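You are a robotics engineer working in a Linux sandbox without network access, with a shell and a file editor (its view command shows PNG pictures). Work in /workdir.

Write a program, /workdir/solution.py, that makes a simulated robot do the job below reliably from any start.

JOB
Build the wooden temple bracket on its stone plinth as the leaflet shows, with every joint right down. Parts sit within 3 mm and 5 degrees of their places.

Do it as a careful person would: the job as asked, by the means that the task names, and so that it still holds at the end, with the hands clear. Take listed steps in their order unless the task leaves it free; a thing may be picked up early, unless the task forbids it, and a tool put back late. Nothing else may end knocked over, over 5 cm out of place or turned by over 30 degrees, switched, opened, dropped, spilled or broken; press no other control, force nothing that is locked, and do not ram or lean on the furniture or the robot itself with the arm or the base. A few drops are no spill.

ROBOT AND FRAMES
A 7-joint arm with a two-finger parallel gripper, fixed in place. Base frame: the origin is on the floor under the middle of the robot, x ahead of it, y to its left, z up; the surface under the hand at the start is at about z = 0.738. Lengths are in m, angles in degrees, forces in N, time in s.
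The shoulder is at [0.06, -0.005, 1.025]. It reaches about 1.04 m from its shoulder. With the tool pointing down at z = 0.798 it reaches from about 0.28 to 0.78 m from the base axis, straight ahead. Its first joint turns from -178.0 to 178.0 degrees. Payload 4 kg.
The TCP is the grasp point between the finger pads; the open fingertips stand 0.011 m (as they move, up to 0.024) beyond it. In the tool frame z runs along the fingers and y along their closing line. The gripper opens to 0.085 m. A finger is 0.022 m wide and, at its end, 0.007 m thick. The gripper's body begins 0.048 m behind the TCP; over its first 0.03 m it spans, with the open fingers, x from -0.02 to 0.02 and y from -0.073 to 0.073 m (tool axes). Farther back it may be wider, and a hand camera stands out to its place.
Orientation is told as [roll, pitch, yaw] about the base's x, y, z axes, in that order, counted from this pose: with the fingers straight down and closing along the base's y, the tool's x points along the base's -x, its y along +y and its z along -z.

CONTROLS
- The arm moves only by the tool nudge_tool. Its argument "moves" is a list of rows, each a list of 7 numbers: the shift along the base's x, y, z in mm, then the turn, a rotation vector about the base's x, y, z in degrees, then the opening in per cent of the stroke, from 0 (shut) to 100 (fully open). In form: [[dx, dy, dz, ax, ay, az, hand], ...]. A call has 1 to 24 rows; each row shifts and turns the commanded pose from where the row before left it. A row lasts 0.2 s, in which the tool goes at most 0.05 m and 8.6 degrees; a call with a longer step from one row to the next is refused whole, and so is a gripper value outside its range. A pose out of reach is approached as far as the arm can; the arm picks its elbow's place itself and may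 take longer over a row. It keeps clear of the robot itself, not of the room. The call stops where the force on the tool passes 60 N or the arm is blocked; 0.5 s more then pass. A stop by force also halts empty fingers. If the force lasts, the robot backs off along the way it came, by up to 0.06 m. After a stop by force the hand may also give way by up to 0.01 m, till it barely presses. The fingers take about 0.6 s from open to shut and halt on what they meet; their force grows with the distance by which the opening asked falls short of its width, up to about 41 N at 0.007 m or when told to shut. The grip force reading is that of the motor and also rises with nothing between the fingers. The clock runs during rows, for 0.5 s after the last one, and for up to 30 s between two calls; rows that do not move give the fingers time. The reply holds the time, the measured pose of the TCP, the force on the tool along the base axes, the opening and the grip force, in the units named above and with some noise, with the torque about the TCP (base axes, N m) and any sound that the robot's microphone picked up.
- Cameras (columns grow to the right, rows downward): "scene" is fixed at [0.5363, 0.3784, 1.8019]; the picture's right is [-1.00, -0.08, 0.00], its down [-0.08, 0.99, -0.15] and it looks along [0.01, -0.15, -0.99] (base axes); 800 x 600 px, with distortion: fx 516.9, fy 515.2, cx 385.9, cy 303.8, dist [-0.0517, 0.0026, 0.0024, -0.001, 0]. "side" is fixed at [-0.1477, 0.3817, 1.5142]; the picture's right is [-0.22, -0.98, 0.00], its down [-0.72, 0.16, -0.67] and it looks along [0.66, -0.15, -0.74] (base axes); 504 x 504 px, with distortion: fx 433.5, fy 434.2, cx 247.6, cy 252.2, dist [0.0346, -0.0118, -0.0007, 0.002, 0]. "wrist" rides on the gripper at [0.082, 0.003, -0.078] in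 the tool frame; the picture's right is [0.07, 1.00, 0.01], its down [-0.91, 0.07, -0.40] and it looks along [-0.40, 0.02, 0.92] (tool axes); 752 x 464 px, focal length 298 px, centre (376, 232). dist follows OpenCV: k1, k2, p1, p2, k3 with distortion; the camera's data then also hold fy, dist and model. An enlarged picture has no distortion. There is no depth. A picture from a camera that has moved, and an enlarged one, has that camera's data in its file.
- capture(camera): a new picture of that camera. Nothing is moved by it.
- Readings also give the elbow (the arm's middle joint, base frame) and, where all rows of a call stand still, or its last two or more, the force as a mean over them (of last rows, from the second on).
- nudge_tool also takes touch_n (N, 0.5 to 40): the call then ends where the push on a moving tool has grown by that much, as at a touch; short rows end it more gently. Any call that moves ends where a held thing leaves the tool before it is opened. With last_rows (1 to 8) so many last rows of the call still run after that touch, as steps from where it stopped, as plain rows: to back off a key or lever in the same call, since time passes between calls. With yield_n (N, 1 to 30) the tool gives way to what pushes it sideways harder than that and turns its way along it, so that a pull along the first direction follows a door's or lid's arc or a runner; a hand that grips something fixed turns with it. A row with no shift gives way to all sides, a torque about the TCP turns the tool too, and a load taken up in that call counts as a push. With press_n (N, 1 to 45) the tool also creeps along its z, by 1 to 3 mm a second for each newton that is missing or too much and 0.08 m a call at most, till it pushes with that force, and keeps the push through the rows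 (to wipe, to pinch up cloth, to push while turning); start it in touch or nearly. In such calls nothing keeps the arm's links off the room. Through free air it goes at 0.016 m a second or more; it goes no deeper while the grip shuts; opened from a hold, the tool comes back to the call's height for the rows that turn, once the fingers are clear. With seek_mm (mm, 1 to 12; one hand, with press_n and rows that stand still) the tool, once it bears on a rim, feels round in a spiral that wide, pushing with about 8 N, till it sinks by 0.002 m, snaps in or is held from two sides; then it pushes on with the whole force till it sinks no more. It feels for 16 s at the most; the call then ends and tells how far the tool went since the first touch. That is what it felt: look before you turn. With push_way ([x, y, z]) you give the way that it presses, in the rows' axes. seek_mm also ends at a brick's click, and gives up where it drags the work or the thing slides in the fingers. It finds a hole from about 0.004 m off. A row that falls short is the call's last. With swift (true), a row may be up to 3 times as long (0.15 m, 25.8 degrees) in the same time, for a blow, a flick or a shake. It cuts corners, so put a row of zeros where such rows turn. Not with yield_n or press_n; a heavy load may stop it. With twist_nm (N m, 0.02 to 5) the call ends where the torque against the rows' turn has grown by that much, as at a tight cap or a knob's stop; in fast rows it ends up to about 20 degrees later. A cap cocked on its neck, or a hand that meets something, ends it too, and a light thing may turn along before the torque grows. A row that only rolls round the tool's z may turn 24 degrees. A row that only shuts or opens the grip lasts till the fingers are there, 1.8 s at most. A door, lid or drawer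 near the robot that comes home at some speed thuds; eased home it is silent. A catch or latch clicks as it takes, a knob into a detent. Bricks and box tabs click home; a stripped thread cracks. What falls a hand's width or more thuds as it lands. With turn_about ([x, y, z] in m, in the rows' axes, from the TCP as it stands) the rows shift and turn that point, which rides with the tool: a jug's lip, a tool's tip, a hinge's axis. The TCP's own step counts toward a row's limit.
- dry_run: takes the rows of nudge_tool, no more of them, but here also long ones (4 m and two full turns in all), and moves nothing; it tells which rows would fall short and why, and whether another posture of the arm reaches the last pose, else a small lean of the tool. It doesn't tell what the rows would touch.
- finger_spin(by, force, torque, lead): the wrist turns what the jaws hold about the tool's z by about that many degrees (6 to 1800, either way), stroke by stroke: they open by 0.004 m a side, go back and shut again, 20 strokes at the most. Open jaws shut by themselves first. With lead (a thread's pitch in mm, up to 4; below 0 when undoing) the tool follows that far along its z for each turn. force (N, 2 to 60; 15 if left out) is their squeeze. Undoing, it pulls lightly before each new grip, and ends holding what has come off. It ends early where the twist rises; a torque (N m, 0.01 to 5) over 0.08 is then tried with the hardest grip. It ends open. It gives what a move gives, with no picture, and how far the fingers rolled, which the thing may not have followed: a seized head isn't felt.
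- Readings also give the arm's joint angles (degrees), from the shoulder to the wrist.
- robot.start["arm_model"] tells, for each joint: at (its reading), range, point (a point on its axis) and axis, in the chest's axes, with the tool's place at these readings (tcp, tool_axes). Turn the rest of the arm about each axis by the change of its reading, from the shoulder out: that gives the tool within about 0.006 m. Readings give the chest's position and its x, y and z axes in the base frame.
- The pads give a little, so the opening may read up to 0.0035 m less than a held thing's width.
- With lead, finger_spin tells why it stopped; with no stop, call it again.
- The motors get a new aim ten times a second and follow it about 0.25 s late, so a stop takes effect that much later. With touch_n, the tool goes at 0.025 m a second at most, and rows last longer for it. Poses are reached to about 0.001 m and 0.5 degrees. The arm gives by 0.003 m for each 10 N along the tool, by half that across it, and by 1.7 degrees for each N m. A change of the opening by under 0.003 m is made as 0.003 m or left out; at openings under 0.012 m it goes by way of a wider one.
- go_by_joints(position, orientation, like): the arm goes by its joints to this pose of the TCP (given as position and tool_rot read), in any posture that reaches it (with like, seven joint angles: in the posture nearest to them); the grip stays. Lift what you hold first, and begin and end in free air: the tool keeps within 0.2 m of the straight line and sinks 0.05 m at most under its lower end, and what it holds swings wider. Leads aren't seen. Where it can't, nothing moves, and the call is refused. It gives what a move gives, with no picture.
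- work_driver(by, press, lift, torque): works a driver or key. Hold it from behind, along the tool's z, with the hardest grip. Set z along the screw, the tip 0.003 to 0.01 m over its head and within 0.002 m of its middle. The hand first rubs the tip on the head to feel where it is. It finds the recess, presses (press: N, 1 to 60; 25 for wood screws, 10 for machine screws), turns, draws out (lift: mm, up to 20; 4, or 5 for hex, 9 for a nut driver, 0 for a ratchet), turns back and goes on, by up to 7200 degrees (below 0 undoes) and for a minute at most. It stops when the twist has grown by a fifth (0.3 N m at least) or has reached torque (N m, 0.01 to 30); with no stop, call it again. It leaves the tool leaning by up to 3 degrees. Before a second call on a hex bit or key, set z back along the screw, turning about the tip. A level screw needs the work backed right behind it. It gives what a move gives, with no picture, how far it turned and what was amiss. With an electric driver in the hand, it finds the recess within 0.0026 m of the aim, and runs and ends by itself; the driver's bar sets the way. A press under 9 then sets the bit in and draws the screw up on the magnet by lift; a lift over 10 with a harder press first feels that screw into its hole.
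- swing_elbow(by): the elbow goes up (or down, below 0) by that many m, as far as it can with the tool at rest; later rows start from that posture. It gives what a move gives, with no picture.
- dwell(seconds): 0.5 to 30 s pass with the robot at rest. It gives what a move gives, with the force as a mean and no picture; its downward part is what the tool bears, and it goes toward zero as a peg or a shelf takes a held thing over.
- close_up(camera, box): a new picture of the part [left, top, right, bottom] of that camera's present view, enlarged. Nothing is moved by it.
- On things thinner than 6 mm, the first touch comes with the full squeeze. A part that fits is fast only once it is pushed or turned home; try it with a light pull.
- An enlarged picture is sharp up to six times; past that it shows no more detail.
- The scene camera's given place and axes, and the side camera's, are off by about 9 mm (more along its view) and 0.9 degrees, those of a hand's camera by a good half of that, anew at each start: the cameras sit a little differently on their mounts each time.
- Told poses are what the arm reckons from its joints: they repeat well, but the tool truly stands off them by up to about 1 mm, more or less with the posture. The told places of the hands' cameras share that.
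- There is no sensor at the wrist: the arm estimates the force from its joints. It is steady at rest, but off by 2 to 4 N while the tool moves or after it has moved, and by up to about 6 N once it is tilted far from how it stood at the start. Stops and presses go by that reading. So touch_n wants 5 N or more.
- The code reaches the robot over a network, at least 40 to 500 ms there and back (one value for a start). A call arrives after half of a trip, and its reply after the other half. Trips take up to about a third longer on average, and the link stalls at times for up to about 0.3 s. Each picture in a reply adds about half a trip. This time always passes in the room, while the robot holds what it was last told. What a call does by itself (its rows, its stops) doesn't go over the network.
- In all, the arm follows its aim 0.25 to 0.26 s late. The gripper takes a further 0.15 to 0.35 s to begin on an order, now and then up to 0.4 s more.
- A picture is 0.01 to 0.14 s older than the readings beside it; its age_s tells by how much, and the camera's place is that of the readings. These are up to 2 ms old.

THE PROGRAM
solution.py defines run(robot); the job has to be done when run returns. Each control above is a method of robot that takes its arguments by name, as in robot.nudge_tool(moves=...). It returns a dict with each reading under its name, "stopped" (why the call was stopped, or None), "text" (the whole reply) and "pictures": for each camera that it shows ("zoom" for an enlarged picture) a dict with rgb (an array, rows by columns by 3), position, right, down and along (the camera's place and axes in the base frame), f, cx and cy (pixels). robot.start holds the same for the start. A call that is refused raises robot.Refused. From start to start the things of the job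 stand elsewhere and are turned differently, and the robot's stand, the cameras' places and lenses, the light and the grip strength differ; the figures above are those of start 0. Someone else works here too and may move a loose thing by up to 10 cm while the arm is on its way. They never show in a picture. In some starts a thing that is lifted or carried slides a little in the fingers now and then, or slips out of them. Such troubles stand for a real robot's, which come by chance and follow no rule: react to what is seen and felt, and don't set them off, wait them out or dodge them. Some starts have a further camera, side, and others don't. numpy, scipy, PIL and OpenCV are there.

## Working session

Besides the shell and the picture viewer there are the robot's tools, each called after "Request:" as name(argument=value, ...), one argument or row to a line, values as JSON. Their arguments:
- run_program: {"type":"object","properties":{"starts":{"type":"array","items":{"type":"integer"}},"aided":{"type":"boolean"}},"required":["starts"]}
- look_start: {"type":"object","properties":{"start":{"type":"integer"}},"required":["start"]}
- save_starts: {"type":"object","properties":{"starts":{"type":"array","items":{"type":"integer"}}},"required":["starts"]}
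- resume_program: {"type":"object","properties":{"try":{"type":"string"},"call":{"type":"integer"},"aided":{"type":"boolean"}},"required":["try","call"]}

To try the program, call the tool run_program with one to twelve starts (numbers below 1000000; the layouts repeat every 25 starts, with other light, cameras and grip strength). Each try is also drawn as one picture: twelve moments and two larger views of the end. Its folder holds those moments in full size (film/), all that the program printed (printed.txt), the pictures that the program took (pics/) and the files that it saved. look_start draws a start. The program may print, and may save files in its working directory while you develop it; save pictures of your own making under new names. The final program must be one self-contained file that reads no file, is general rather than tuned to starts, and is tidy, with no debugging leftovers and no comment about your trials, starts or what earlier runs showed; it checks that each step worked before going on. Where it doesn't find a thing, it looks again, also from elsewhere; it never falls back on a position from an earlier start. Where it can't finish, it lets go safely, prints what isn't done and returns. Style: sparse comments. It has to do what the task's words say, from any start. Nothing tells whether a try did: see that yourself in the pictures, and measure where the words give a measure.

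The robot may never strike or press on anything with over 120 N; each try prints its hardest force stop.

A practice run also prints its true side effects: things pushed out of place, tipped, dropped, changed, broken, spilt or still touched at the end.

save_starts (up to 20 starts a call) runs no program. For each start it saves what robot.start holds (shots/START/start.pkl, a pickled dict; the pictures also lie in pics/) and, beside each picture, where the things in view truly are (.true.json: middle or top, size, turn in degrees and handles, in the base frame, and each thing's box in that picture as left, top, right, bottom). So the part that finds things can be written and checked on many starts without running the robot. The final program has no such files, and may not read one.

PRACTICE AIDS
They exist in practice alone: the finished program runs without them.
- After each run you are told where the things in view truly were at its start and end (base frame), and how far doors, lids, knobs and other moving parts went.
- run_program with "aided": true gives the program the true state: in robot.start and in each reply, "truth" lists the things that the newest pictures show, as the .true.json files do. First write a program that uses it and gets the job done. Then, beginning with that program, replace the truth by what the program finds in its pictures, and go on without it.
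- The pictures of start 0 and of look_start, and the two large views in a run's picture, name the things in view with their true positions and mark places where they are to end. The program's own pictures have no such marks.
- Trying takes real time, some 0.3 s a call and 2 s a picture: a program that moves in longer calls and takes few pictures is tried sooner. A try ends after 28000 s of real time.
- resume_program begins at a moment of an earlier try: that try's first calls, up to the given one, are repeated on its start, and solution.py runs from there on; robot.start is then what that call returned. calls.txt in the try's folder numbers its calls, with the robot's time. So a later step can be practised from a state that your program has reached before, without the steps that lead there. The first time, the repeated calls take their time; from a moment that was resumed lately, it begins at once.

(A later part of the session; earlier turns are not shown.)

```bash
cd /workdir; cat src/b_fit.py src/c_arm.py
```

```text
class Mount:
    """The correction from a camera's told place to its true one."""

    def __init__(self):
        self.error = np.eye(4)


def told_pose(picture):
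    u, _, vt = np.linalg.svd(np.array([picture["right"], picture["down"], picture["along"]]).T)
    return frame(1000 * np.array(picture["position"]), u @ vt)


class View:
    """A picture with its camera; the screen is the part of the robot that may stand in the way."""

    def __init__(self, picture, mount, screen=None):
        self.f, self.centre = picture["f"], np.array([picture["cx"], picture["cy"]], float)
        self.matrix = np.array([[self.f, 0, self.centre[0]], [0, self.f, self.centre[1]], [0, 0, 1]])
        self.rgb = np.ascontiguousarray(picture["rgb"], np.uint8)
        self.size = np.array(self.rgb.shape[1::-1])
        if picture.get("dist") is not None:
            lens = self.matrix.copy()
            lens[1, 1] = picture.get("fy", self.f)
            self.rgb = cv2.undistort(self.rgb, lens, np.array(picture["dist"], float), None, self.matrix)
        self.told = told_pose(picture)
        self.mount, self.screen = mount, screen
        self.drift = np.zeros(3)

    @property
    def pose(self):
        pose = self.told @ self.mount.error
        pose[:3, 3] += self.drift
        return pose

    @property
    def eye(self):
        return self.pose[:3, 3]

    def project(self, points):
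        q = apply(inverse(self.pose), points)
        return self.centre + self.f * q[..., :2] / np.maximum(q[..., 2:], 1.0)

    def rays(self, pixels):
        q = (np.asarray(pixels, float) - self.centre) / self.f
        return unit(np.concatenate([q, np.ones_like(q[..., :1])], axis=-1) @ self.pose[:3, :3].T)

    def ground(self, pixels, height):
        rays = self.rays(pixels)
        return self.eye + rays * ((height - self.eye[2]) / rays[..., 2])[..., None]

    def pixel_size(self, point):
        return max(apply(inverse(self.pose), point)[2], 30.0) / self.f

    def frames(self, part):
        pixels = self.project(part.bounds)
        return (pixels.max(0) > 0).all() and (pixels.min(0) < self.size).all()

    def near(self, part, scenery):
        """Those of the scenery that could hide some of the part."""
        sights = np.array([p.centre for p in [part, *scenery]]) - self.eye
        sizes = np.arcsin(np.minimum([p.radius for p in [part, *scenery]] / np.linalg.norm(sights, axis=1), 1))
        apart = np.arccos(np.clip(unit(sights[1:]) @ unit(sights[0]), -1, 1))
        return list(itertools.compress(scenery, apart < sizes[1:] + sizes[0]))

    def silhouette(self, parts):
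        mask = np.zeros(self.rgb.shape[:2], np.uint8)
        for part in filter(self.frames, parts):
            for solid in part.shape.solids:
                outline = cv2.convexHull((8 * self.project(part.world(solid))).astype(np.int32))
                cv2.fillConvexPoly(mask, outline, 1, shift=3)
        return mask

    def shows(self, points, parts=()):
        pixels = self.project(points)
        seen = ((pixels > 3) & (pixels < self.size - 4)).all(1)
        eye = self.eye
        if self.screen is not None and seen.any():
            seen[seen] = ~self.screen.hides(points[seen], eye, -0.7)
        for part in parts:
            if seen.any():
                seen[seen] = ~part.hides(points[seen], eye)
        return seen

    def sample(self, pixels):
        maps = pixels.reshape(len(pixels), -1, 2).astype(np.float32)
        colours = cv2.remap(self.rgb, maps, None, cv2.INTER_LINEAR, borderMode=cv2.BORDER_REPLICATE)
        return colours.reshape(pixels.shape[:-1] + (3,)).astype(np.float32)


class Trace:
    """A part's visible edge points in one view, with the picture's contrast across each."""

    def __init__(self, view, part, scenery, reach, stride):
        self.view, self.part = view, part
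        shape = part.shape
        sight = part.local(view.eye) - shape.points
        left, right = (sight * shape.left).sum(1) > 0, (sight * shape.right).sum(1) > 0
        outline = (left != right) & shape.convex
        end_on = np.abs((unit(sight) * shape.ways).sum(1)) > 0.96
        index = np.flatnonzero((outline | (shape.sharp & (left | right))) & ~end_on)[::stride]
        index = index[view.shows(part.world(shape.points[index]), scenery)]
        self.count = len(index)
        if not self.count:
            return
        self.index, self.outline = index, outline[index]
        # A bevelled edge shows its farther lip as the outline where the bevel itself is in sight.
        on_left = ((sight * (shape.left + shape.right)).sum(1) > 0) != left
        share = np.where(outline, on_left, 0.5)[:, None]
        self.points = (shape.points + share * shape.left_lip + (1 - share) * shape.right_lip)[index]
        self.weight = np.where(self.outline, 1.0, 0.5)
        world = part.world(self.points)
        self.origin = view.project(world)
        along = unit(view.project(part.world(self.points + 0.1 * shape.ways[index])) - self.origin)
        self.normal = along[:, ::-1] * (1, -1)
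        self.mm = apply(inverse(view.pose), world)[:, 2] / view.f
        self.pixel = float(np.median(self.mm))
        self.half = int(reach / self.pixel) + 4
        steps = np.arange(-self.half - 1, self.half + 2)
        line = self.origin[:, None] + steps[:, None] * self.normal[:, None]
        colours = np.mean([view.sample(line + k * along[:, None]) for k in (-2, -1, 0, 1, 2)], axis=0)
        change = ndimage.gaussian_filter1d(colours, 0.9, axis=1, order=1, mode="nearest")[:, 1:-1]
        grey = change.mean(2)
        level = ndimage.uniform_filter1d(colours.mean(2), 15, axis=1, mode="nearest")[:, 1:-1]
        self.contrast = np.sqrt(grey ** 2 + 2 * ((change - grey[..., None]) ** 2).sum(2)) / (level + 30)
        usual = 0.012 if shape.colour == "stone" else 0.025
        excess = np.maximum(self.contrast - max(2.5 * np.percentile(self.contrast, 35), usual / 4), 0)
        self.strength = excess / (excess + usual)
        before, here, after = self.contrast[:, :-2], self.contrast[:, 1:-1], self.contrast[:, 2:]
        self.peaks = self.strength[:, 1:-1] * ((here > before) & (here >= after))
        self.places = steps[2:-2] + np.clip(0.5 * (after - before) / np.maximum(2 * here - before - after, 1e-9), -1, 1)

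    def offsets(self, world):
        return ((self.view.project(world) - self.origin) * self.normal).sum(-1)

    def slopes(self, world):
        """Pixels across the edge for each mm that a point moves in the base frame."""
        pose = self.view.pose
        q = apply(inverse(pose), world)
        slope = np.c_[self.normal, -(self.normal * q[:, :2]).sum(1) / q[:, 2]]
        return (slope * self.view.f / q[:, 2:]) @ pose[:3, :3].T

    def match(self, world, tolerance):
        """Gives the way to the likeliest picture edge, in mm, and how far to trust it."""
        gaps = (self.places - self.offsets(world)[:, None]) * self.mm[:, None]
        trust = self.peaks * np.exp(-0.5 * (gaps / max(tolerance, 0.8 * self.pixel)) ** 2)
        best = np.arange(self.count), trust.argmax(1)
        return gaps[best], trust[best]

    def agreement(self):
        """Sums of matched and of all edge weight, apart for edges along and across the part."""
        trust = self.match(self.part.world(self.points), 0.3)[1]
        weight = np.where(self.outline, 1.0, 0.25)
        lengthwise = (np.abs(self.part.shape.ways[self.index, 0]) > 0.7).astype(int)
        return np.array([np.bincount(lengthwise, w, 2) for w in (weight * np.minimum(trust / 0.4, 1), weight)])


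def trace_all(views, parts, others, reach, stride=1):
    scenery = list(parts) + [p for p in others if p not in parts]
    traces = [Trace(view, part, view.near(part, scenery), reach, stride)
              for view in views for part in parts if view.frames(part)]
    return [t for t in traces if t.count >= 6]


class Freedom:
    """A small rigid motion that a fit may give some parts, in the axes of a frame, with its likely size."""

    def __init__(self, parts, axes, spread):
        self.parts, self.axes, self.spread = list(parts), axes, np.array(spread, float) + 1e-5
        self.total = np.zeros(len(self.spread))

    def affects(self, trace):
        return trace.part in self.parts

    def columns(self, trace, world, slopes):
        return self.twist_columns(self.axes, world, slopes)

    @staticmethod
    def twist_columns(axes, world, slopes):
        return np.c_[slopes @ axes[:3, :3], np.radians(np.cross(world - axes[:3, 3], slopes) @ axes[:3, :3])]

    def motion(self, step):
        shift, spin = step.reshape(2, 3) @ self.axes[:3, :3].T
        return frame(shift) @ about(self.axes[:3, 3], turn(spin))

    def advance(self, step):
        motion = self.motion(step)
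        for part in self.parts:
            part.pose = motion @ part.pose
        self.axes = self.axes @ frame(step[:3])


class MountFreedom(Freedom):
    def __init__(self, mount, spread):
        super().__init__([], None, spread)
        self.mount = mount

    def affects(self, trace):
        return trace.view.mount is self.mount

    def columns(self, trace, world, slopes):
        return -self.twist_columns(trace.view.pose, world, slopes)

    def advance(self, step):
        self.mount.error = self.mount.error @ frame(step[:3]) @ turn(step[3:])


class DriftFreedom(Freedom):
    """The arm's own error of place in the posture where some views were taken."""

    def __init__(self, views, spread):
        super().__init__([], None, [spread] * 3)
        self.views, self.total = views, views[0].drift.copy()

    def affects(self, trace):
        return trace.view in self.views

    def columns(self, trace, world, slopes):
        return -slopes

    def advance(self, step):
        for view in self.views:
            view.drift = view.drift + step


class ScaleFreedom(Freedom):
    def __init__(self, parts, spread):
        super().__init__(parts, None, [spread])

    def columns(self, trace, world, slopes):
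        return ((world - trace.part.pose[:3, 3]) * slopes).sum(1, keepdims=True)

    def advance(self, step):
        for part in self.parts:
            part.scale *= 1 + step[0]


def loose(part, shift, yaw, height=0.0, tilt=0.0):
    return Freedom([part], frame(part.centre), [shift, shift, height, tilt, tilt, yaw])


def fit(views, parts, freedoms, others=(), rounds=(1.0, 0.4)):
    """Moves the freedoms till the parts' edges lie on the pictures' edges, and rates each part."""
    bounds = np.cumsum([0] + [len(f.spread) for f in freedoms])
    slots = [np.arange(a, b) for a, b in zip(bounds, bounds[1:])]
    stiffness = np.concatenate([f.spread for f in freedoms]) ** -2
    for start in rounds:
        traces = trace_all(views, parts, others, 3 * start + 1)
        for tolerance in start * np.array([1, 1, 0.8, 0.65, 0.5, 0.5]):
            lhs, rhs = np.diag(stiffness), -stiffness * np.concatenate([f.total for f in freedoms])
            for trace in traces:
                active = [i for i, f in enumerate(freedoms) if f.affects(trace)]
                if active:
                    world = trace.part.world(trace.points)
                    gaps, trust = trace.match(world, tolerance)
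                    slopes = trace.slopes(world) * trace.mm[:, None]
                    J = np.hstack([freedoms[i].columns(trace, world, slopes) for i in active])
                    weighted = J.T * (trust * trace.weight / (0.3 ** 2 + (0.7 * trace.pixel) ** 2))
                    index = np.concatenate([slots[i] for i in active])
                    lhs[np.ix_(index, index)] += weighted @ J
                    rhs[index] += weighted @ gaps
            step = np.linalg.solve(lhs, rhs)
            for freedom, slot in zip(freedoms, slots):
                freedom.advance(step[slot])
                freedom.total += step[slot]
    for part in parts:
        matched, total = sum((t.agreement() for t in traces if t.part is part), np.zeros((2, 2)))
        share = np.sqrt(total)
        part.evidence = total.sum()
        part.quality = float((matched / (total + 1e-9)) @ share / (share.sum() + 1e-9))


def search(views, freedom, reach, step, others=()):
    """Tries a grid of motions within reach and makes the one that meets most edges; gives its score."""
    reach = np.array(reach, float)
    corners = apply(inverse(freedom.axes), np.vstack([p.corners for p in freedom.parts]))
    levers = [np.radians(np.linalg.norm(np.delete(corners, k, axis=1), axis=1).max()) for k in range(3)]
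    steps = step / np.array([1, 1, 1] + levers)
    travel = np.linalg.norm(reach[:3]) + reach[3:] @ levers
    stride = 1 + sum(len(p.shape.points) for p in freedom.parts) // 500
    traces = trace_all(views, freedom.parts, others, 1.2 * travel + step, stride)
    grid = np.stack(np.meshgrid(*map(span, reach, steps), indexing="ij"), -1).reshape(-1, 6).astype(np.float32)
    scores, total = np.zeros(len(grid)), 5.0
    for trace in traces:
        world = trace.part.world(trace.points)
        J = freedom.columns(trace, world, trace.slopes(world)).astype(np.float32)
        width = max(0.7 * step / trace.pixel, 0.8)
        bell = np.exp(-0.5 * (span(2 * width, 1) / width) ** 2)
        peaks = np.pad(trace.peaks, ((0, 0), (1, 1)))
        table = np.exp(ndimage.grey_dilation(np.log(peaks + 1e-4), structure=np.log(bell)[None])).astype(np.float32)
        rows = np.arange(trace.count) * table.shape[1]
        for k in range(0, len(grid), 4000):
            cells = np.clip(grid[k:k + 4000] @ J.T + (trace.half + 0.5), 0, 2 * trace.half).astype(np.int32)
            scores[k:k + 4000] += table.ravel()[cells + rows] @ trace.weight.astype(np.float32)
        total += trace.weight.sum()
    scores = scores / total - 0.01 * ((grid / (reach + 1e-9)) ** 2).sum(1)
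    freedom.advance(grid[scores.argmax()].astype(float))
    return scores.max()


DOWN = np.diag([-1.0, 1, -1, 1])
STROKE = 85.0


def pointing(position, yaw, pitch=0.0):
    """A tool pose; a positive pitch brings the camera to the upper side."""
    return frame(position) @ turn(yaw * Z) @ DOWN @ turn(pitch * Y)


def limb(a, b, radius):
    way = unit(b - a)
    side = unit(np.cross(way, way[[1, 2, 0]] * (1, -2, 3)))
    ring = [radius * apply(turn(angle * way), side) for angle in range(0, 360, 45)]
    return np.vstack([a + ring, b + ring])


class Arm:
    def __init__(self, robot):
        self.robot = robot
        start = robot.start
        model = start["arm_model"]
        joints = 1000 * (np.vstack([model["point"], model["tcp"]])[1::2] + start["chest position"])
        self.shoulder = joints[0]
        self.upper, self.fore, self.hand = np.linalg.norm(np.diff(joints, axis=0), axis=1)
        self.reach = self.upper + self.fore - 13
        self.mounts = {name: Mount() for name in start["pictures"]}
        self.read(start)
        self.aim, self.asked = self.pose, self.opening
        self.first = {name: self.view(name, picture) for name, picture in start["pictures"].items()}
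        self.camera = inverse(self.pose) @ self.first["wrist"].told
        lens = self.camera[:3, 3] + box((-21, 20), (-24, 24), (-42, 0))
        self.housing = Solids([limb(-102 * Z, -240 * Z, 42), limb(-235 * Z, -(self.hand + 45) * Z, 58),
                               box((-56, 20), (-19, 19), (-124, -83)), box((0, 80), (-46, 46), (-170, -138)),
                               np.vstack([lens, box([30], (-15, 15), (-132, -112))])])
        self.forearm = Solids([limb(0 * Z, self.fore * Z, 70)])

    def read(self, reply):
        axes = Rotation.from_euler("xyz", reply["tool_rot"], degrees=True).as_matrix()
        self.pose = frame(1000 * np.array(reply["position"]), axes) @ DOWN
        self.opening = 1000 * reply["opening"]
        self.elbow = 1000 * np.array(reply["elbow"])
        self.joints = np.array(reply["joint angles"])
        self.force = np.array(reply["ft_force"])

    def wrist(self, tool):
        return apply(tool, -self.hand * Z)

    def posture(self, tool):
        """The elbow's place and the last joint's angle with the elbow up, or None out of reach."""
        line = self.wrist(tool) - self.shoulder
        length = np.linalg.norm(line)
        if length > self.reach or length < 270 or np.hypot(*line[:2]) < 215:
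            return None
        along = (self.upper ** 2 - self.fore ** 2 + length ** 2) / (2 * length)
        up = unit(Z - line * line[2] / length ** 2)
        elbow = line * along / length + up * np.sqrt(self.upper ** 2 - along ** 2)
        forearm = unit(line - elbow)
        hinge = np.cross(forearm, tool[:3, 2])
        if not -0.38 < forearm @ tool[:3, 2] < 0.98 or hinge @ np.cross(Z, line) < 0:
            return None
        return self.shoulder + elbow, heading([-hinge @ tool[:3, 1], hinge @ tool[:3, 0]])

    def leaned(self, tool, most, pivot=None):
        """The pose itself where it is in reach, else tipped by as little as will do."""
        pivot = tool[:3, 3] if pivot is None else pivot
        axis = unit(np.cross(tool[:3, 2], pivot - self.shoulder))
        for angle in sorted(span(most, 0.5 if most < 20 else 1.5), key=abs):
            pose = about(pivot, turn(angle * axis)) @ tool
            if self.posture(pose):
                return pose
        return None

    def follow(self, poses, opening=None, pace=40.0, rest=0, **options):
        """Goes through the poses; tells whether the tool came to the last one unhindered."""
        if opening is not None:
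            self.asked = opening
        hand = float(np.clip(100 * self.asked / STROKE, 0, 100))
        rows = []
        for a, b in zip([self.aim] + poses, poses):
            step = np.r_[b[:3, 3] - a[:3, 3], turn_of(b @ inverse(a))]
            n = 1 + int(max(np.linalg.norm(step[:3]) / pace, np.linalg.norm(step[3:]) / 8.5))
            rows += [(step / n).tolist() + [hand]] * n
            self.aim = b
        rows += [[0.0] * 6 + [hand]] * rest
        for k in range(0, len(rows), 24):
            reply = self.robot.nudge_tool(moves=rows[k:k + 24], **options)
            self.read(reply)
            if reply["stopped"]:
                DEBUG and DEBUG('stopped', reply['stopped'], self.force)
                self.aim = self.pose
                return False
        # The commanded pose creeps on long ways, so the reckoning leans on the reading.
        share = min(1.0, 0.3 + np.abs(rows)[:, :6].sum() / 150)
        twist = turn(0.3 * turn_of(inverse(self.aim) @ self.pose))
        self.aim = frame(share * (self.pose - self.aim)[:3, 3]) @ self.aim @ twist
        return True

    def home_in(self, tool, tolerance, pace=8.0):
        """Goes to a pose near by, and corrects what is left till the reading is within the tolerance."""
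        for _ in range(4):
            if not self.follow([tool], pace=pace, rest=1):
                raise Trouble("the hand was stopped on its way")
            if np.linalg.norm((self.pose - tool)[:3, 3] * (1, 1, 0.5)) < tolerance:
                return

    def grip(self, opening):
        return self.follow([], opening, rest=2)

    def jump(self, tool):
        """Goes by the joints to a pose in free air, with the elbow up."""
        like = [heading(self.wrist(tool) - self.shoulder), 30, 0, 80, 0, 65, self.posture(tool)[1]]
        angles = Rotation.from_matrix((tool @ DOWN)[:3, :3]).as_euler("xyz", degrees=True)
        self.read(self.robot.go_by_joints(position=(tool[:3, 3] / 1000).tolist(), orientation=angles.tolist(),
                                          like=[float(angle) for angle in like]))
        self.aim = tool

    def view(self, camera, picture):
        solids = [apply(self.pose, b) for b in finger_boxes(self.opening)]
        if camera != "wrist":
            wrist = self.wrist(self.pose)
            solids += [limb(self.shoulder, self.elbow, 60), limb(self.elbow, wrist, 60),
                       limb(apply(self.pose, -70 * Z), apply(self.pose, -(self.hand + 50) * Z), 58),
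                       apply(self.pose, box((0, 105), (-35, 35), (-190, -60)))]
        return View(picture, self.mounts[camera], Solids(solids))

    def picture(self, camera, window=None):
        if window is None:
            picture = self.robot.capture(camera=camera)["pictures"][camera]
        else:
            picture = self.robot.close_up(camera=camera, box=[int(edge) for edge in window])["pictures"]["zoom"]
        if camera == "wrist":
            self.pose = told_pose(picture) @ inverse(self.camera)
        return self.view(camera, picture)

    def preview(self, camera, tool):
        """What a camera would have in sight with the tool at that pose."""
        view = copy.copy(self.first[camera])
        view.screen, view.drift = None, np.zeros(3)
        if camera == "wrist":
            view.told = tool @ self.camera
        return view

    def look(self, points, camera="wrist", border=8.0):
        """A picture, enlarged as far as it still holds the points."""
        view = self.preview(camera, self.pose)
        pixels = view.project(np.vstack([points + step for step in box(*[(-border, border)] * 3)]))
        low, high = np.clip([pixels.min(0), pixels.max(0)], 0, view.size)
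        half = view.size * max(((high - low) / view.size).max(), 1 / 6) / 2
        middle = np.clip((low + high) / 2, half, view.size - half)
        return self.picture(camera, np.r_[middle - half, middle + half])
```

```bash
cd /workdir; cat src/d_find.py src/e_plan.py
```

```text
HUES = {"wood": (-66, 34), "red": (-2, 30), "blue": (132, 40), "green": (-146, 34)}


def chroma(rgb):
    logs = np.log(rgb.astype(np.float32) + 8)
    return logs[..., ::2] - logs[..., 1:2]


def colour_masks(rgb, grey, least=0.16):
    red, blue = np.moveaxis(chroma(rgb) - grey, -1, 0)
    hue, vivid = heading([red, blue]), np.hypot(red, blue) > least
    return {name: vivid & (np.abs(wrap(hue - middle)) < half) for name, (middle, half) in HUES.items()}


def tinged(rgb, grey, colour):
    masks = colour_masks(rgb, grey, 0.11)
    return masks["wood"] | masks["red"] if colour in ("wood", "red") else masks[colour]


def grey_of(view, table_points):
    """The colour that the bare table has in this view."""
    points = table_points[view.shows(table_points)]
    colours = view.sample(view.project(points)) if len(points) > 20 else view.rgb[::8, ::8].reshape(-1, 3)
    return np.median(chroma(colours), axis=0)


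def fan(centre, azimuths, radii):
    return np.array([centre + apply(turn(azimuth * Z), radius * X) for azimuth in azimuths for radius in radii])


def plinths_in(view, grey, centre, reach):
    """Fits the plinth round each patch of wood that could be its tenon."""
    masks = colour_masks(cv2.GaussianBlur(view.rgb, (0, 0), 0.8), grey)
    vivid = np.any(list(masks.values()), axis=0)
    _, _, stats, middles = cv2.connectedComponentsWithStats((masks["wood"] | masks["red"]).astype(np.uint8))
    for stat, middle in zip(stats[1:], middles[1:]):
        foot = view.ground(middle, centre[2] + 42) - 42 * Z
        width, height, side = np.array([stat[2], stat[3], np.sqrt(stat[4])]) * view.pixel_size(foot + 42 * Z)
        if not 12 < side < 34 or max(width, height) > 1.8 * side or np.linalg.norm(foot - centre) > reach:
            continue
        ring = fan(foot + SLAB * Z, range(0, 360, 15), (36, 48))
        ring = view.project(ring[view.shows(ring)]).astype(int)
        if len(ring) < 36 or vivid[ring[:, 1], ring[:, 0]].mean() > 0.3:
            continue
        trials = [Part("plinth", frame(foot) @ turn(yaw * Z), scale)
                  for yaw in range(0, 90, 15) for scale in (0.87, 0.93, 0.99, 1.05, 1.11)]
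        best = max(trials, key=lambda part: search([view], loose(part, 1, 1), [3, 3, 0, 0, 0, 8], 3.0))
        fit([view], [best], [loose(best, 5, 5, 0, 0.7), ScaleFreedom([best], 0.05)], rounds=(2.5, 1.5, 0.8))
        if best.quality > 0.35:
            yield best


def find_plinth(views, table_points):
    """The plinth that most views agree on."""
    found = [part for view in views
             for part in plinths_in(view, grey_of(view, table_points), table_points.mean(0), 500)]
    backing = [sum(other.quality - 0.3 for other in found if mismatch(part, other) < 30) for part in found]
    if max(backing, default=0) < 0.5:
        return None
    leader = found[int(np.argmax(backing))]
    best = max((part for part in found if mismatch(part, leader) < 30), key=lambda part: part.quality)
    return best.at(levelled(best.pose))


def aim_camera(view, seen, true):
    """Corrects a camera's mount so that things seen at some places come to lie at their true ones."""
    pixels = view.project(seen)

    def errors(twist):
        view.mount.error = frame(12 * twist[:3]) @ turn(0.7 * twist[3:])
        return np.r_[(view.project(true) - pixels).ravel() * view.pixel_size(true[0]), twist]

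    errors(least_squares(errors, np.zeros(6), loss="soft_l1", f_scale=3).x)


def plaque_shares(plinth, views, table_points, others):
    """For each side of the plinth, how much of the plaque's place is golden; NaN for a side not seen."""
    shares = np.full(4, np.nan)
    for view, side in itertools.product(views, range(4)):
        spin = turn(90 * side * Z)
        points = plinth.world(apply(spin, box(span(30, 3), [-66], (10, 12, 14))))
        seen = view.shows(points, [plinth, *others])
        if seen.mean() > 0.3 and unit(view.eye - points.mean(0)) @ (plinth.pose @ spin)[:3, 1] < -0.2:
            golden = colour_masks(view.sample(view.project(points[seen])), grey_of(view, table_points))["wood"]
            shares[side] = np.fmax(shares[side], golden.mean())
    return shares


def laid(kind, scale, attitude, spot):
    """A part with that attitude, lying on the spot."""
    part = Part(kind, attitude, scale)
    return part.at(frame(spot - np.r_[part.centre[:2], part.corners[:, 2].min()]) @ attitude)


def widened(mask, size):
    return cv2.dilate(mask, np.ones((size, size)))


def opened(mask, size):
    return cv2.morphologyEx(mask, cv2.MORPH_OPEN, np.ones((size, size)))


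def closed(mask, size):
    return cv2.morphologyEx(mask, cv2.MORPH_CLOSE, np.ones((size, size)))


class Plan:
    """A view laid flat at one height: the patches of colour that no known part accounts for."""

    CELL = 2.0

    def __init__(self, view, grey, centre, reach, known, clutter):
        self.view, self.grey = view, grey
        self.origin, self.cells = centre - reach * (X + Y), int(2 * reach / self.CELL)
        quad = self.cells / 2 + np.float32([(-9, -9), (9, -9), (9, 9), (-9, 9)])
        self.warp = cv2.getPerspectiveTransform(quad, view.project(self.place(quad)).astype(np.float32))
        masks = colour_masks(cv2.GaussianBlur(view.rgb, (0, 0), 0.8), grey)
        masks = {colour: self.flat(mask, 0) for colour, mask in masks.items()}
        pegs, floor = widened(masks["wood"], 3), widened(opened(masks["wood"] | masks["red"], 45), 3)
        self.masks = {colour: (mask if colour == "wood" else closed(mask | pegs & closed(mask, 11), 5)) & (1 - floor)
                      for colour, mask in masks.items()}
        self.hidden = self.flat(view.silhouette([]), 1)
        tall = clutter[clutter[:, 2] > centre[2] + 70]
        for cell in (view.ground(view.project(tall[view.shows(tall)]), centre[2]) - self.origin)[:, :2] / self.CELL:
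            cv2.circle(self.hidden, cell.astype(int).tolist(), 7, 1, -1)
        self.account_for(known)

    def place(self, cells):
        return self.origin + np.asarray(cells) * self.CELL @ np.eye(2, 3)

    def flat(self, mask, outside):
        return cv2.warpPerspective(mask.astype(np.uint8), self.warp, (self.cells, self.cells), borderValue=outside,
                                   flags=cv2.WARP_INVERSE_MAP | cv2.INTER_NEAREST)

    def account_for(self, parts):
        self.hidden |= widened(self.flat(self.view.silhouette(parts), 0), 3)

    def patches(self, colour):
        mask = opened(self.masks[colour] & (1 - self.hidden), 3)
        gap, most = (7, 25000) if colour in ("blue", "green") else (1, 8000)
        labels = cv2.connectedComponents(widened(mask, gap))[1] * mask
        areas = np.bincount(labels.ravel()) * self.CELL ** 2
        return [np.argwhere(labels == k)[:, ::-1] for k in range(1, len(areas)) if 250 < areas[k] < most]

    def match(self, patch, parts):
        """Shifts each part till its outline best covers the patch; gives the scores."""
        half = int(1.2 * parts[0].radius / self.CELL) + 5
        corner = patch.min(0) - 3 * half // 2
        size = np.ptp(patch, axis=0) + 3 * half + 1
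        value = 0.55 * cv2.getRectSubPix(self.hidden, size, corner + (size - 1) / 2).astype(np.float32)
        value[tuple((patch - corner).T[::-1])] = 1
        scores = []
        for part in parts:
            shadow = self.view.ground(self.view.project(part.world(part.shape.body.corners)), self.origin[2])
            middle = (shadow.min(0) + shadow.max(0)) / 2
            outline = cv2.convexHull((8 * ((shadow - middle)[:, :2] / self.CELL + half)).astype(np.int32))
            inner = cv2.fillConvexPoly(np.zeros((2 * half + 1,) * 2, np.float32), outline, 1, shift=3)
            rim = widened(inner, 9) - inner
            table = cv2.matchTemplate(value, inner / inner.sum() - 0.4 * rim / rim.sum(), cv2.TM_CCORR)
            _, score, _, cell = cv2.minMaxLoc(table)
            part.pose = frame(self.place(corner + cell + half) - middle) @ part.pose
            scores.append(score)
        return np.array(scores)


def colour_agreement(views, grey, part, others):
    """The share of a part in sight that has its colour, for its body or its pegs, whichever is worse."""
    shares = []
    for colour, spots in part.shape.spots:
        points, hits = part.world(spots), []
        for view in filter(lambda v: v.frames(part), views):
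            seen = view.shows(points, view.near(part, [part, *others]))
            if seen.any():
                hits += list(tinged(view.sample(view.project(points[seen])), grey, colour))
        if len(hits) >= 8:
            shares.append(np.mean(hits))
    return min(shares, default=0.0)


def guesses(plan, patch, kind, scale, level):
    shape, spot = SHAPES[kind], np.r_[plan.place(patch.mean(0))[:2], level]
    period, step = (180, 3) if shape.is_bar else (30, 30) if kind == "column" else (90, 10)
    parts = [laid(kind, scale, turn(yaw * Z), spot) for yaw in range(0, period, step)]
    scores = plan.match(patch, parts)
    best = parts[scores.argmax()]
    return [best.at(best.pose @ turn(yaw * Z)) for yaw in range(0, shape.symmetry, period) if scores.max() > 0.5]


def settle(views, part, others, reach, size_doubt=0.0):
    """Fits a part that lies on a level top, from a rough guess."""
    search(views, loose(part, 1, 1), [reach, reach, 0, 0, 0, 3 if part.shape.is_bar else 15], 1.4, others)
    scale = part.scale
    fit(views, [part], [loose(part, 3, 8), ScaleFreedom([part], size_doubt)], others, rounds=(1.2, 0.6))
    part.scale = scale


def identify(plan, close_views, wanted, scale, level, known):
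    """Finds upright parts of the wanted kinds in a plan; close_views gives the pictures to judge a place by."""
    found, refused = [], set()
    for colour in HUES:
        kinds = [kind for kind in SHAPES if kind in wanted and SHAPES[kind].colour == colour]
        while kinds and (patches := [p for p in plan.patches(colour) if p.tobytes() not in refused]):
            patch, others = patches[0], known + found
            refused.add(patch.tobytes())
            if np.hypot(*plan.place(patch.mean(0))[:2]) > 1000:
                continue
            trials = [part for kind in kinds for part in guesses(plan, patch, kind, scale, level)]
            views = close_views(np.vstack([part.bounds for part in trials])) if trials else []
            for part in trials:
                settle(views, part, others, 5, 0.01)
                part.quality *= min(1, 0.5 + 0.7 * colour_agreement(views, plan.grey, part, others), part.evidence / 12)
            best = max(trials, key=lambda part: part.quality + 0.0003 * part.radius, default=None)
            DEBUG and DEBUG('identify', trials)
            if best and best.quality > 0.62:
                found.append(best)
                plan.account_for([best])
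    return found


def lumps(views, grey, colour, low, high, known):
    """Lumps in a box of space that have this colour in all views and are none of the known parts."""
    step = max(np.prod(high - low) ** (1 / 3) / 75, 2.0)
    axes = [np.arange(a + step / 2, b, step) for a, b in zip(low, high)]
    grid = np.stack(np.meshgrid(*axes, indexing="ij"), -1)
    points = grid.reshape(-1, 3)
    votes, coloured = np.zeros(len(points), int), []
    for view in views:
        mask = opened(tinged(cv2.GaussianBlur(view.rgb, (0, 0), 1.2), grey, colour).astype(np.uint8), 3)
        unknown = mask & (1 - widened(view.silhouette(known), 5))
        cells = tuple(np.clip(view.project(points) + 1.5, 0, view.size + 1).astype(int).T[::-1])
        votes += np.pad(unknown, 1)[cells]
        coloured.append(np.pad(widened(mask, 3), 1)[cells] > 0)
    filled = votes >= 2
    for view, hits in zip(views, coloured):
        doubtful = filled & ~hits
        filled[doubtful] = ~view.shows(points[doubtful], known)
    labels, count = ndimage.label(ndimage.binary_dilation(filled.reshape(grid.shape[:3])))
    found = [points[filled & (labels.ravel() == k)] for k in range(1, count + 1)]
    return [lump for lump in found if 2500 < len(lump) * step ** 3 < 1e6]


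def attitudes_for(lump, kind, level):
    """Attitudes to try for a part that makes this lump: those on a level top, or the leaning ones."""
    shape = SHAPES[kind]
    if shape.is_bar:
        axis = np.linalg.eigh(np.cov(lump.T))[1][:, 2]
        lying = turn(heading(axis) * Z) @ turn(-np.degrees(np.arcsin(axis[2])) * Y)
        return [lying @ turn(roll * X) for roll in np.arange(0, 360, 22.5) if (roll % 90 == 0) == level]
    if level:
        tilts = {0: 180, 90: 30} if kind == "column" else {0: 180, 63: 90, 90: 90, 180: 180}
    else:
        tilts = {22: 45, 45: 30, 68: 22.5, 90: 22.5, 112: 22.5, 135: 30, 158: 45}
    return [turn(yaw * Z) @ turn(tilt * Y) @ turn(spin * Z) for tilt, step in tilts.items()
            for spin in np.arange(0, shape.symmetry, step) for yaw in range(0, 360 if tilt % 180 else shape.symmetry, 30)]


def recognise(views, grey, lump, kinds, scale, table, known):
    """The part that best accounts for a lump, however it lies; None if there is none."""
    results = []
    for level in (True, False):
        trials = {}
        for kind in kinds:
            for attitude in attitudes_for(lump, kind, level):
                part = laid(kind, scale, attitude, np.r_[lump.mean(0)[:2], table])
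                part.pose = raised(part.pose, max(lump[:, 2].mean() - part.centre[2] - 3, 0))
                axes, tip = frame(part.centre), 0 if level else 8
                reach, step = [6, 6, 9, tip, tip, 15], part.radius / (12 if level else 8)
                if part.shape.is_bar:
                    axes, step = frame(part.centre, attitude[:3, :3]), 3.5
                    hidden = np.clip(part.radius - np.ptp(lump @ attitude[:3, 0]) / 2, 0, 40)
                    reach = [14 + hidden, 7, 7, 0, 4, 4]
                trials[part] = search(views, Freedom([part], axes, [1] * 6), reach, step, known)
        for part in sorted(trials, key=trials.get, reverse=True)[:12 if level else 30]:
            fit(views, [part], [loose(part, 5, 10, 5, 8)], known, rounds=(2.5, 1.5, 0.8, 0.4))
            skin = part.world(part.shape.skin)
            sunk = max([table - skin[:, 2].min()] + [-np.percentile(p.shape.distance(p.local(skin)), 10) for p in known])
            part.quality *= min(1, 0.4 + 0.7 * colour_agreement(views, grey, part, known), part.evidence / 40)
            results += [part] * bool(sunk < 3)
        results.sort(key=lambda part: -part.quality)
        DEBUG and DEBUG('recognise', len(lump), [(p.quality, round(tilt_of(p.pose))) for p in results[:6]], view=views, parts=results[:1])
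        if results and results[0].quality > (0.85 if level else 0.7):
            return results[0]
    return None


def stereo_points(first, second, table):
    """Places in space of the marks that two views both show."""
    pictures = [cv2.cvtColor(v.rgb, cv2.COLOR_RGB2GRAY) for v in (first, second)]
    marks = cv2.goodFeaturesToTrack(pictures[0], 2500, 0.004, 4, blockSize=5).reshape(-1, 2)
    marks = marks[first.shows(first.eye + 300 * first.rays(marks))]
    quad = (first.centre + 60 * np.array([(-1, -1), (1, -1), (1, 1), (-1, 1)])).astype(np.float32)
    points, likeness = np.zeros((len(marks), 3)), np.zeros(len(marks))
    window = (marks[:, None] + box(span(5, 1), span(5, 1), [0])[:, :2]).astype(np.float32)

    def patches(picture, shift):
        values = cv2.remap(picture, window + shift[:, None], None, cv2.INTER_LINEAR).astype(float)
        return unit(values - values.mean(1, keepdims=True))

    for height in (30, 110, 170, 220):
        plane = cv2.getPerspectiveTransform(quad, second.project(first.ground(quad, table + height)).astype(np.float32))
        warped = cv2.warpPerspective(pictures[1], plane, tuple(first.size), flags=cv2.WARP_INVERSE_MAP | 1)
        moved = cv2.calcOpticalFlowPyrLK(pictures[0], warped, marks, None, winSize=(13, 13), maxLevel=2)[0]
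        a, b = first.rays(marks), second.rays(cv2.perspectiveTransform(moved[None], plane)[0])
        base, normal = second.eye - first.eye, np.cross(a, b)
        depth = (np.cross(base, b) * normal).sum(1) / ((normal ** 2).sum(1) + 1e-12)
        meet = np.abs(unit(normal) @ base) < 0.6 * depth / first.f
        score = (patches(pictures[0], 0 * marks) * patches(warped, moved - marks)).sum(1) * meet
        better = score > likeness
        points[better], likeness[better] = (first.eye + depth[:, None] * a)[better], score[better]
    return points[likeness > 0.85]


def find_clutter(views, table):
    """Points on whatever stands on the table, from a row of views."""
    pairs = list(zip(views, views[1:])) + list(zip(views[1:], views))
    points = np.vstack([stereo_points(a, b, table) for a, b in pairs])
    return crowded(points[(np.abs(points[:, 2] - table - 166) < 154) & (np.hypot(*points.T[:2]) < 1150)])


def crowded(points):
    return points[cKDTree(points).query_ball_point(points, 25, return_length=True) >= 6]


@functools.lru_cache(None)
def fingers(opening):
    return Solids(finger_boxes(opening))


@functools.lru_cache(None)
def envelope(kind, scale):
    return Solids([scale * SHAPES[kind].bounds])


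class Space:
    """What the hand and its load have to keep clear of."""

    def __init__(self, arm, table, points, clutter):
        self.arm, self.table = arm, table
        self.points = np.vstack([clutter, points])
        self.doubt = np.zeros(len(self.points))
        self.doubt[:len(clutter)] = np.where(clutter[:, 2] > table + 70, 18, 10)

    def passage(self, solids, pose, margin, ray):
        offsets = self.points - apply(pose, solids.middle)
        share = np.clip(offsets @ ray / (ray @ ray), 0, 1)
        near = np.linalg.norm(offsets - share[:, None] * ray, axis=1) < solids.radius + margin + self.doubt
        if not near.any():
            return 0.0
        points = apply(inverse(pose), self.points[near])
        return solids.crossings(points, -ray @ pose[:3, :3], margin + self.doubt[near, None]).max()

    def sunk(self, tool, opening, margin, load=None):
        """By how much the hand or its load is nearer to the table than the margin."""
        bodies = [(fingers(round(opening)), 0), (self.arm.housing, 3)] + [(load, 0)] * bool(load)
        return max(0, *(self.table + margin + more - apply(tool, body.corners)[:, 2].min() for body, more in bodies))

    def blocked(self, tool, opening, margin, load=None, ray=500 * Z):
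        """How far the hand must go along the ray till nothing more is in its way; 0 where all is free."""
        bodies = [(fingers(round(opening)), tool, margin), (self.arm.housing, tool, margin + 3)]
        if load is not None:
            bodies.append((envelope(load.kind, load.scale), tool @ load.pose, 1.5 * margin - 6))
        if posture := self.arm.posture(tool):
            wrist = self.arm.wrist(tool)
            bodies.append((self.arm.forearm, frame(wrist) @ turn_between(Z, posture[0] - wrist), margin))
        share = max(self.passage(*body, ray) for body in bodies)
        return max(self.sunk(tool, opening, margin), share * np.linalg.norm(ray))

    def route(self, start, goal, opening, load):
        """Poses up to the goal that pass over all that is on the way, no higher than need be."""
        shift = goal[:3, 3] - start[:3, 3]
        for swing in sorted(wrap(heading(goal[:, 1]) - heading(start[:, 1])) + span(360, 360), key=abs)[:2]:
            rest = turn_of(inverse(turn(swing * Z) @ start) @ goal)
            n = 1 + int(max(np.linalg.norm(shift) / 24, np.hypot(swing, np.linalg.norm(rest)) / 7.5))
            line = [frame(start[:3, 3] + t * shift, (turn(t * swing * Z) @ start @ turn(t * rest))[:3, :3])
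                    for t in np.linspace(0, 1, 2 * n + 1)]
            margins = np.minimum(11, 1 + 4 * (n - np.abs(span(n, 1))))
            lifts = np.zeros(len(line))
            for _ in range(6):
                poses = [self.arm.leaned(raised(pose, lift), 70) for pose, lift in zip(line, lifts)]
                if any(pose is None for pose in poses):
                    break
                if np.abs(np.diff([self.arm.posture(pose)[1] for pose in poses])).max() > 90:
                    break
                more = np.array([max(self.blocked(p, opening, m, load), self.sunk(p, opening, 3.5 * m - 3, load))
                                 for p, m in zip(poses, margins)])
                if more.max() < 1:
                    return poses[::2] + [goal]
                lifts = np.maximum(lifts, ndimage.maximum_filter1d((lifts + more + 2) * (more > 0), 5))
                lifts = np.minimum(np.maximum.accumulate(lifts), np.maximum.accumulate(lifts[::-1])[::-1])
        raise Trouble("no free way for the hand")

    def workable(self, tool, rise, lean=0):
        """The lean that the arm needs to work at a pose and to rise from it; None if it can't."""
        poses = [self.arm.leaned(tool, lean), self.arm.leaned(raised(tool, rise), 1.5 * lean)]
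        if any(pose is None or abs(self.arm.posture(pose)[1]) > 172 for pose in poses):
            return None
        return np.linalg.norm(turn_of(poses[1] @ inverse(tool)))

    def room(self, tool, width, load, ray):
        """The widest of a few gaps that the fingers can keep to a part here; None if there's no room."""
        for gap, margin in ((7, 3), (4.5, 2.5), (3, 1.5), (1.8, 0.5)):
            if not self.blocked(tool, width + 2 * gap, margin, load, ray):
                return gap
        return None


NIP = 6.0
GRIP_DEPTHS = {"column": (24,), "large cross block": (22,), "small cross block": (16,), "grooved block": (15, 11),
               "short blue arm": (10,), "short green arm": (10,), "long blue arm": (13, 9),
               "long green arm": (13, 9), "blue beam": (10, 7), "green beam": (13, 10, 7)}


class Grasp:
    def __init__(self, part, tool, width, depth, cost):
        self.part, self.hold = part, inverse(tool) @ part.pose
        self.width, self.depth, self.cost = width, depth, cost
        self.gap, self.way = None, Z

    @property
    def tool(self):
        return self.part.pose @ inverse(self.hold)

    def backed(self, distance):
        return frame(distance * self.way) @ self.tool

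    def attitudes(self):
        """Attitudes in which the part can be set down from this grasp, the most upright first."""
        now, is_bar = frame(axes=self.part.pose[:3, :3]), self.part.shape.is_bar
        closing, along = self.hold[1:3, :3]
        level = unit(np.cross(closing, Z))
        ups = [Z, -Z, level, -level] if abs(closing[2]) < 0.5 else [X, -X, Y, -Y]
        found = [turn_between(apply(now, up), Z) @ now for up in ups
                 if up @ along < -0.38 and not (is_bar and abs(up[0]) > 0.5)]
        # A bar that is only nipped can be tipped half over on its edge, and pushed the rest of the way.
        if is_bar and self.depth == NIP and abs(along[0]) < 0.1:
            found += [a for a in (found[0] @ turn(40 * X), found[0] @ turn(-40 * X)) if tilt_of(a) < tilt_of(found[0])]
        return sorted(found, key=tilt_of)


def grasps(part):
    """Ways to take a part by two of its sides, each with a cost for how far it is from the handiest."""
    axes = part.pose[:3, :3].T
    closings = [sign * axis for axis in axes for sign in (1, -1)]
    if part.kind == "column":
        level = unit(np.cross(axes[2], Z) + 1e-3 * axes[0])
        closings = [apply(turn(a * axes[2]), level) for a in range(0, 360, 30 if abs(axes[2, 2]) > 0.9 else 180)]
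    for closing in closings:
        if abs(closing[2]) > 0.6:
            continue
        down = unit(closing * closing[2] - Z)
        square = frame(part.world(part.shape.body.middle), np.c_[np.cross(closing, down), closing, down])
        length, width, height = np.ptp(apply(inverse(square), part.world(part.shape.body.corners)), axis=0)
        if width > 62:
            continue
        # Off the middle, the fingers miss an arm's notch and the camera sees a beam's end.
        offsets = {0: 0.0, -7: 3.0, 7: 3.0} if "block" in part.kind else {0: 0.0}
        if "arm" in part.kind:
            offsets = {-23: 0.0, 23: 0.4} | ({-42: 0.7, 42: 0.9, -60: 2.0, 60: 2.0} if length > 150 else {})
        elif "beam" in part.kind:
            offsets = {30: 0.0, 42: 0.4, 0: 0.8, -30: 0.6, -44: 0.8, 55: 1.2, -56: 1.4}
        depths = [depth * part.scale for depth in GRIP_DEPTHS[part.kind]]
        if tilt_of(part.pose) > 45:
            depths = [12, NIP] if part.shape.is_bar else [height / 2 + 14, height / 2 + 9, height / 2 + 4]
        for (offset, cost), pitch, (shallow, depth) in itertools.product(
                offsets.items(), (15, 0, 30, -15, 45, -30, -38, 53, 60, 66), enumerate(depths)):
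            depth = min(depth, height - 3.5)
            sine, cosine = np.sin(np.radians(abs(pitch))), np.cos(np.radians(pitch))
            pad = (offset * part.scale, 0, depth - height / 2 - 11 * sine - 6 * cosine)
            tool = square @ frame(pad) @ turn(pitch * Y) @ frame((6 - fingertip(width)) * Z)
            yield Grasp(part, tool, width, depth, cost + ((pitch - 8) / 25) ** 2 + shallow * (1 + 2 * sine))


def cheapest(candidates, judge):
    """The candidate with the least whole cost; judge gives its further cost and a result, or None."""
    best = np.inf, None, None
    for candidate in sorted(candidates, key=lambda c: c.cost):
        if candidate.cost >= best[0] - 0.25:
            break
        verdict = judge(candidate)
        if verdict and candidate.cost + verdict[0] < best[0]:
            best = candidate.cost + verdict[0], candidate, verdict[1]
    return best


class Seat:
    """A part's place over the plinth, whose plaque faces -y; entry is how far the part sinks into its joint."""

    def __init__(self, step, kind, x, y, z, yaw, entry):
        self.step, self.kind, self.entry = step, kind, entry
        self.model = Part(kind, frame((x, y, z)) @ turn(yaw * Z), 1.0)
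        self.part, self.joints = None, []


def leaflet():
    def ring(radius, yaw):
        return [(radius * x, radius * y, yaw + 90 * abs(y)) for x, y in ((1, 0), (-1, 0), (0, 1), (0, -1))]

    middle, across = [(0, 0, 0)], [(0, 0, 90)]
    steps = [("plinth", 0, 0, middle), ("column", BOSS, 14, middle), ("large cross block", 86, 10, middle),
             ("short blue arm", 104, 12, middle), ("short green arm", 104, 24, across),
             ("small cross block", 128, 6, middle), ("grooved block", 128, 6, ring(INNER, 0)),
             ("long blue arm", 140, 8, middle), ("long green arm", 140, 24, across),
             ("grooved block", 164, 6, ring(OUTER, 90)),
             ("blue beam", 176, 8, ring(OUTER, 90)[2:]), ("green beam", 176, 20, ring(OUTER, 90)[:2])]
    seats = [Seat(number, kind, x, y, z, yaw, entry)
             for number, (kind, z, entry, places) in enumerate(steps, 1) for x, y, yaw in places]
    for lower, upper in itertools.combinations(seats, 2):
        skin = upper.model.world(upper.model.shape.skin)
        touching = skin[lower.model.shape.distance(lower.model.local(skin)) < 0.05]
        if len(touching) > 3:
            upper.joints.append((lower, (touching.min(0) + touching.max(0)) / 2))
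    return seats
```

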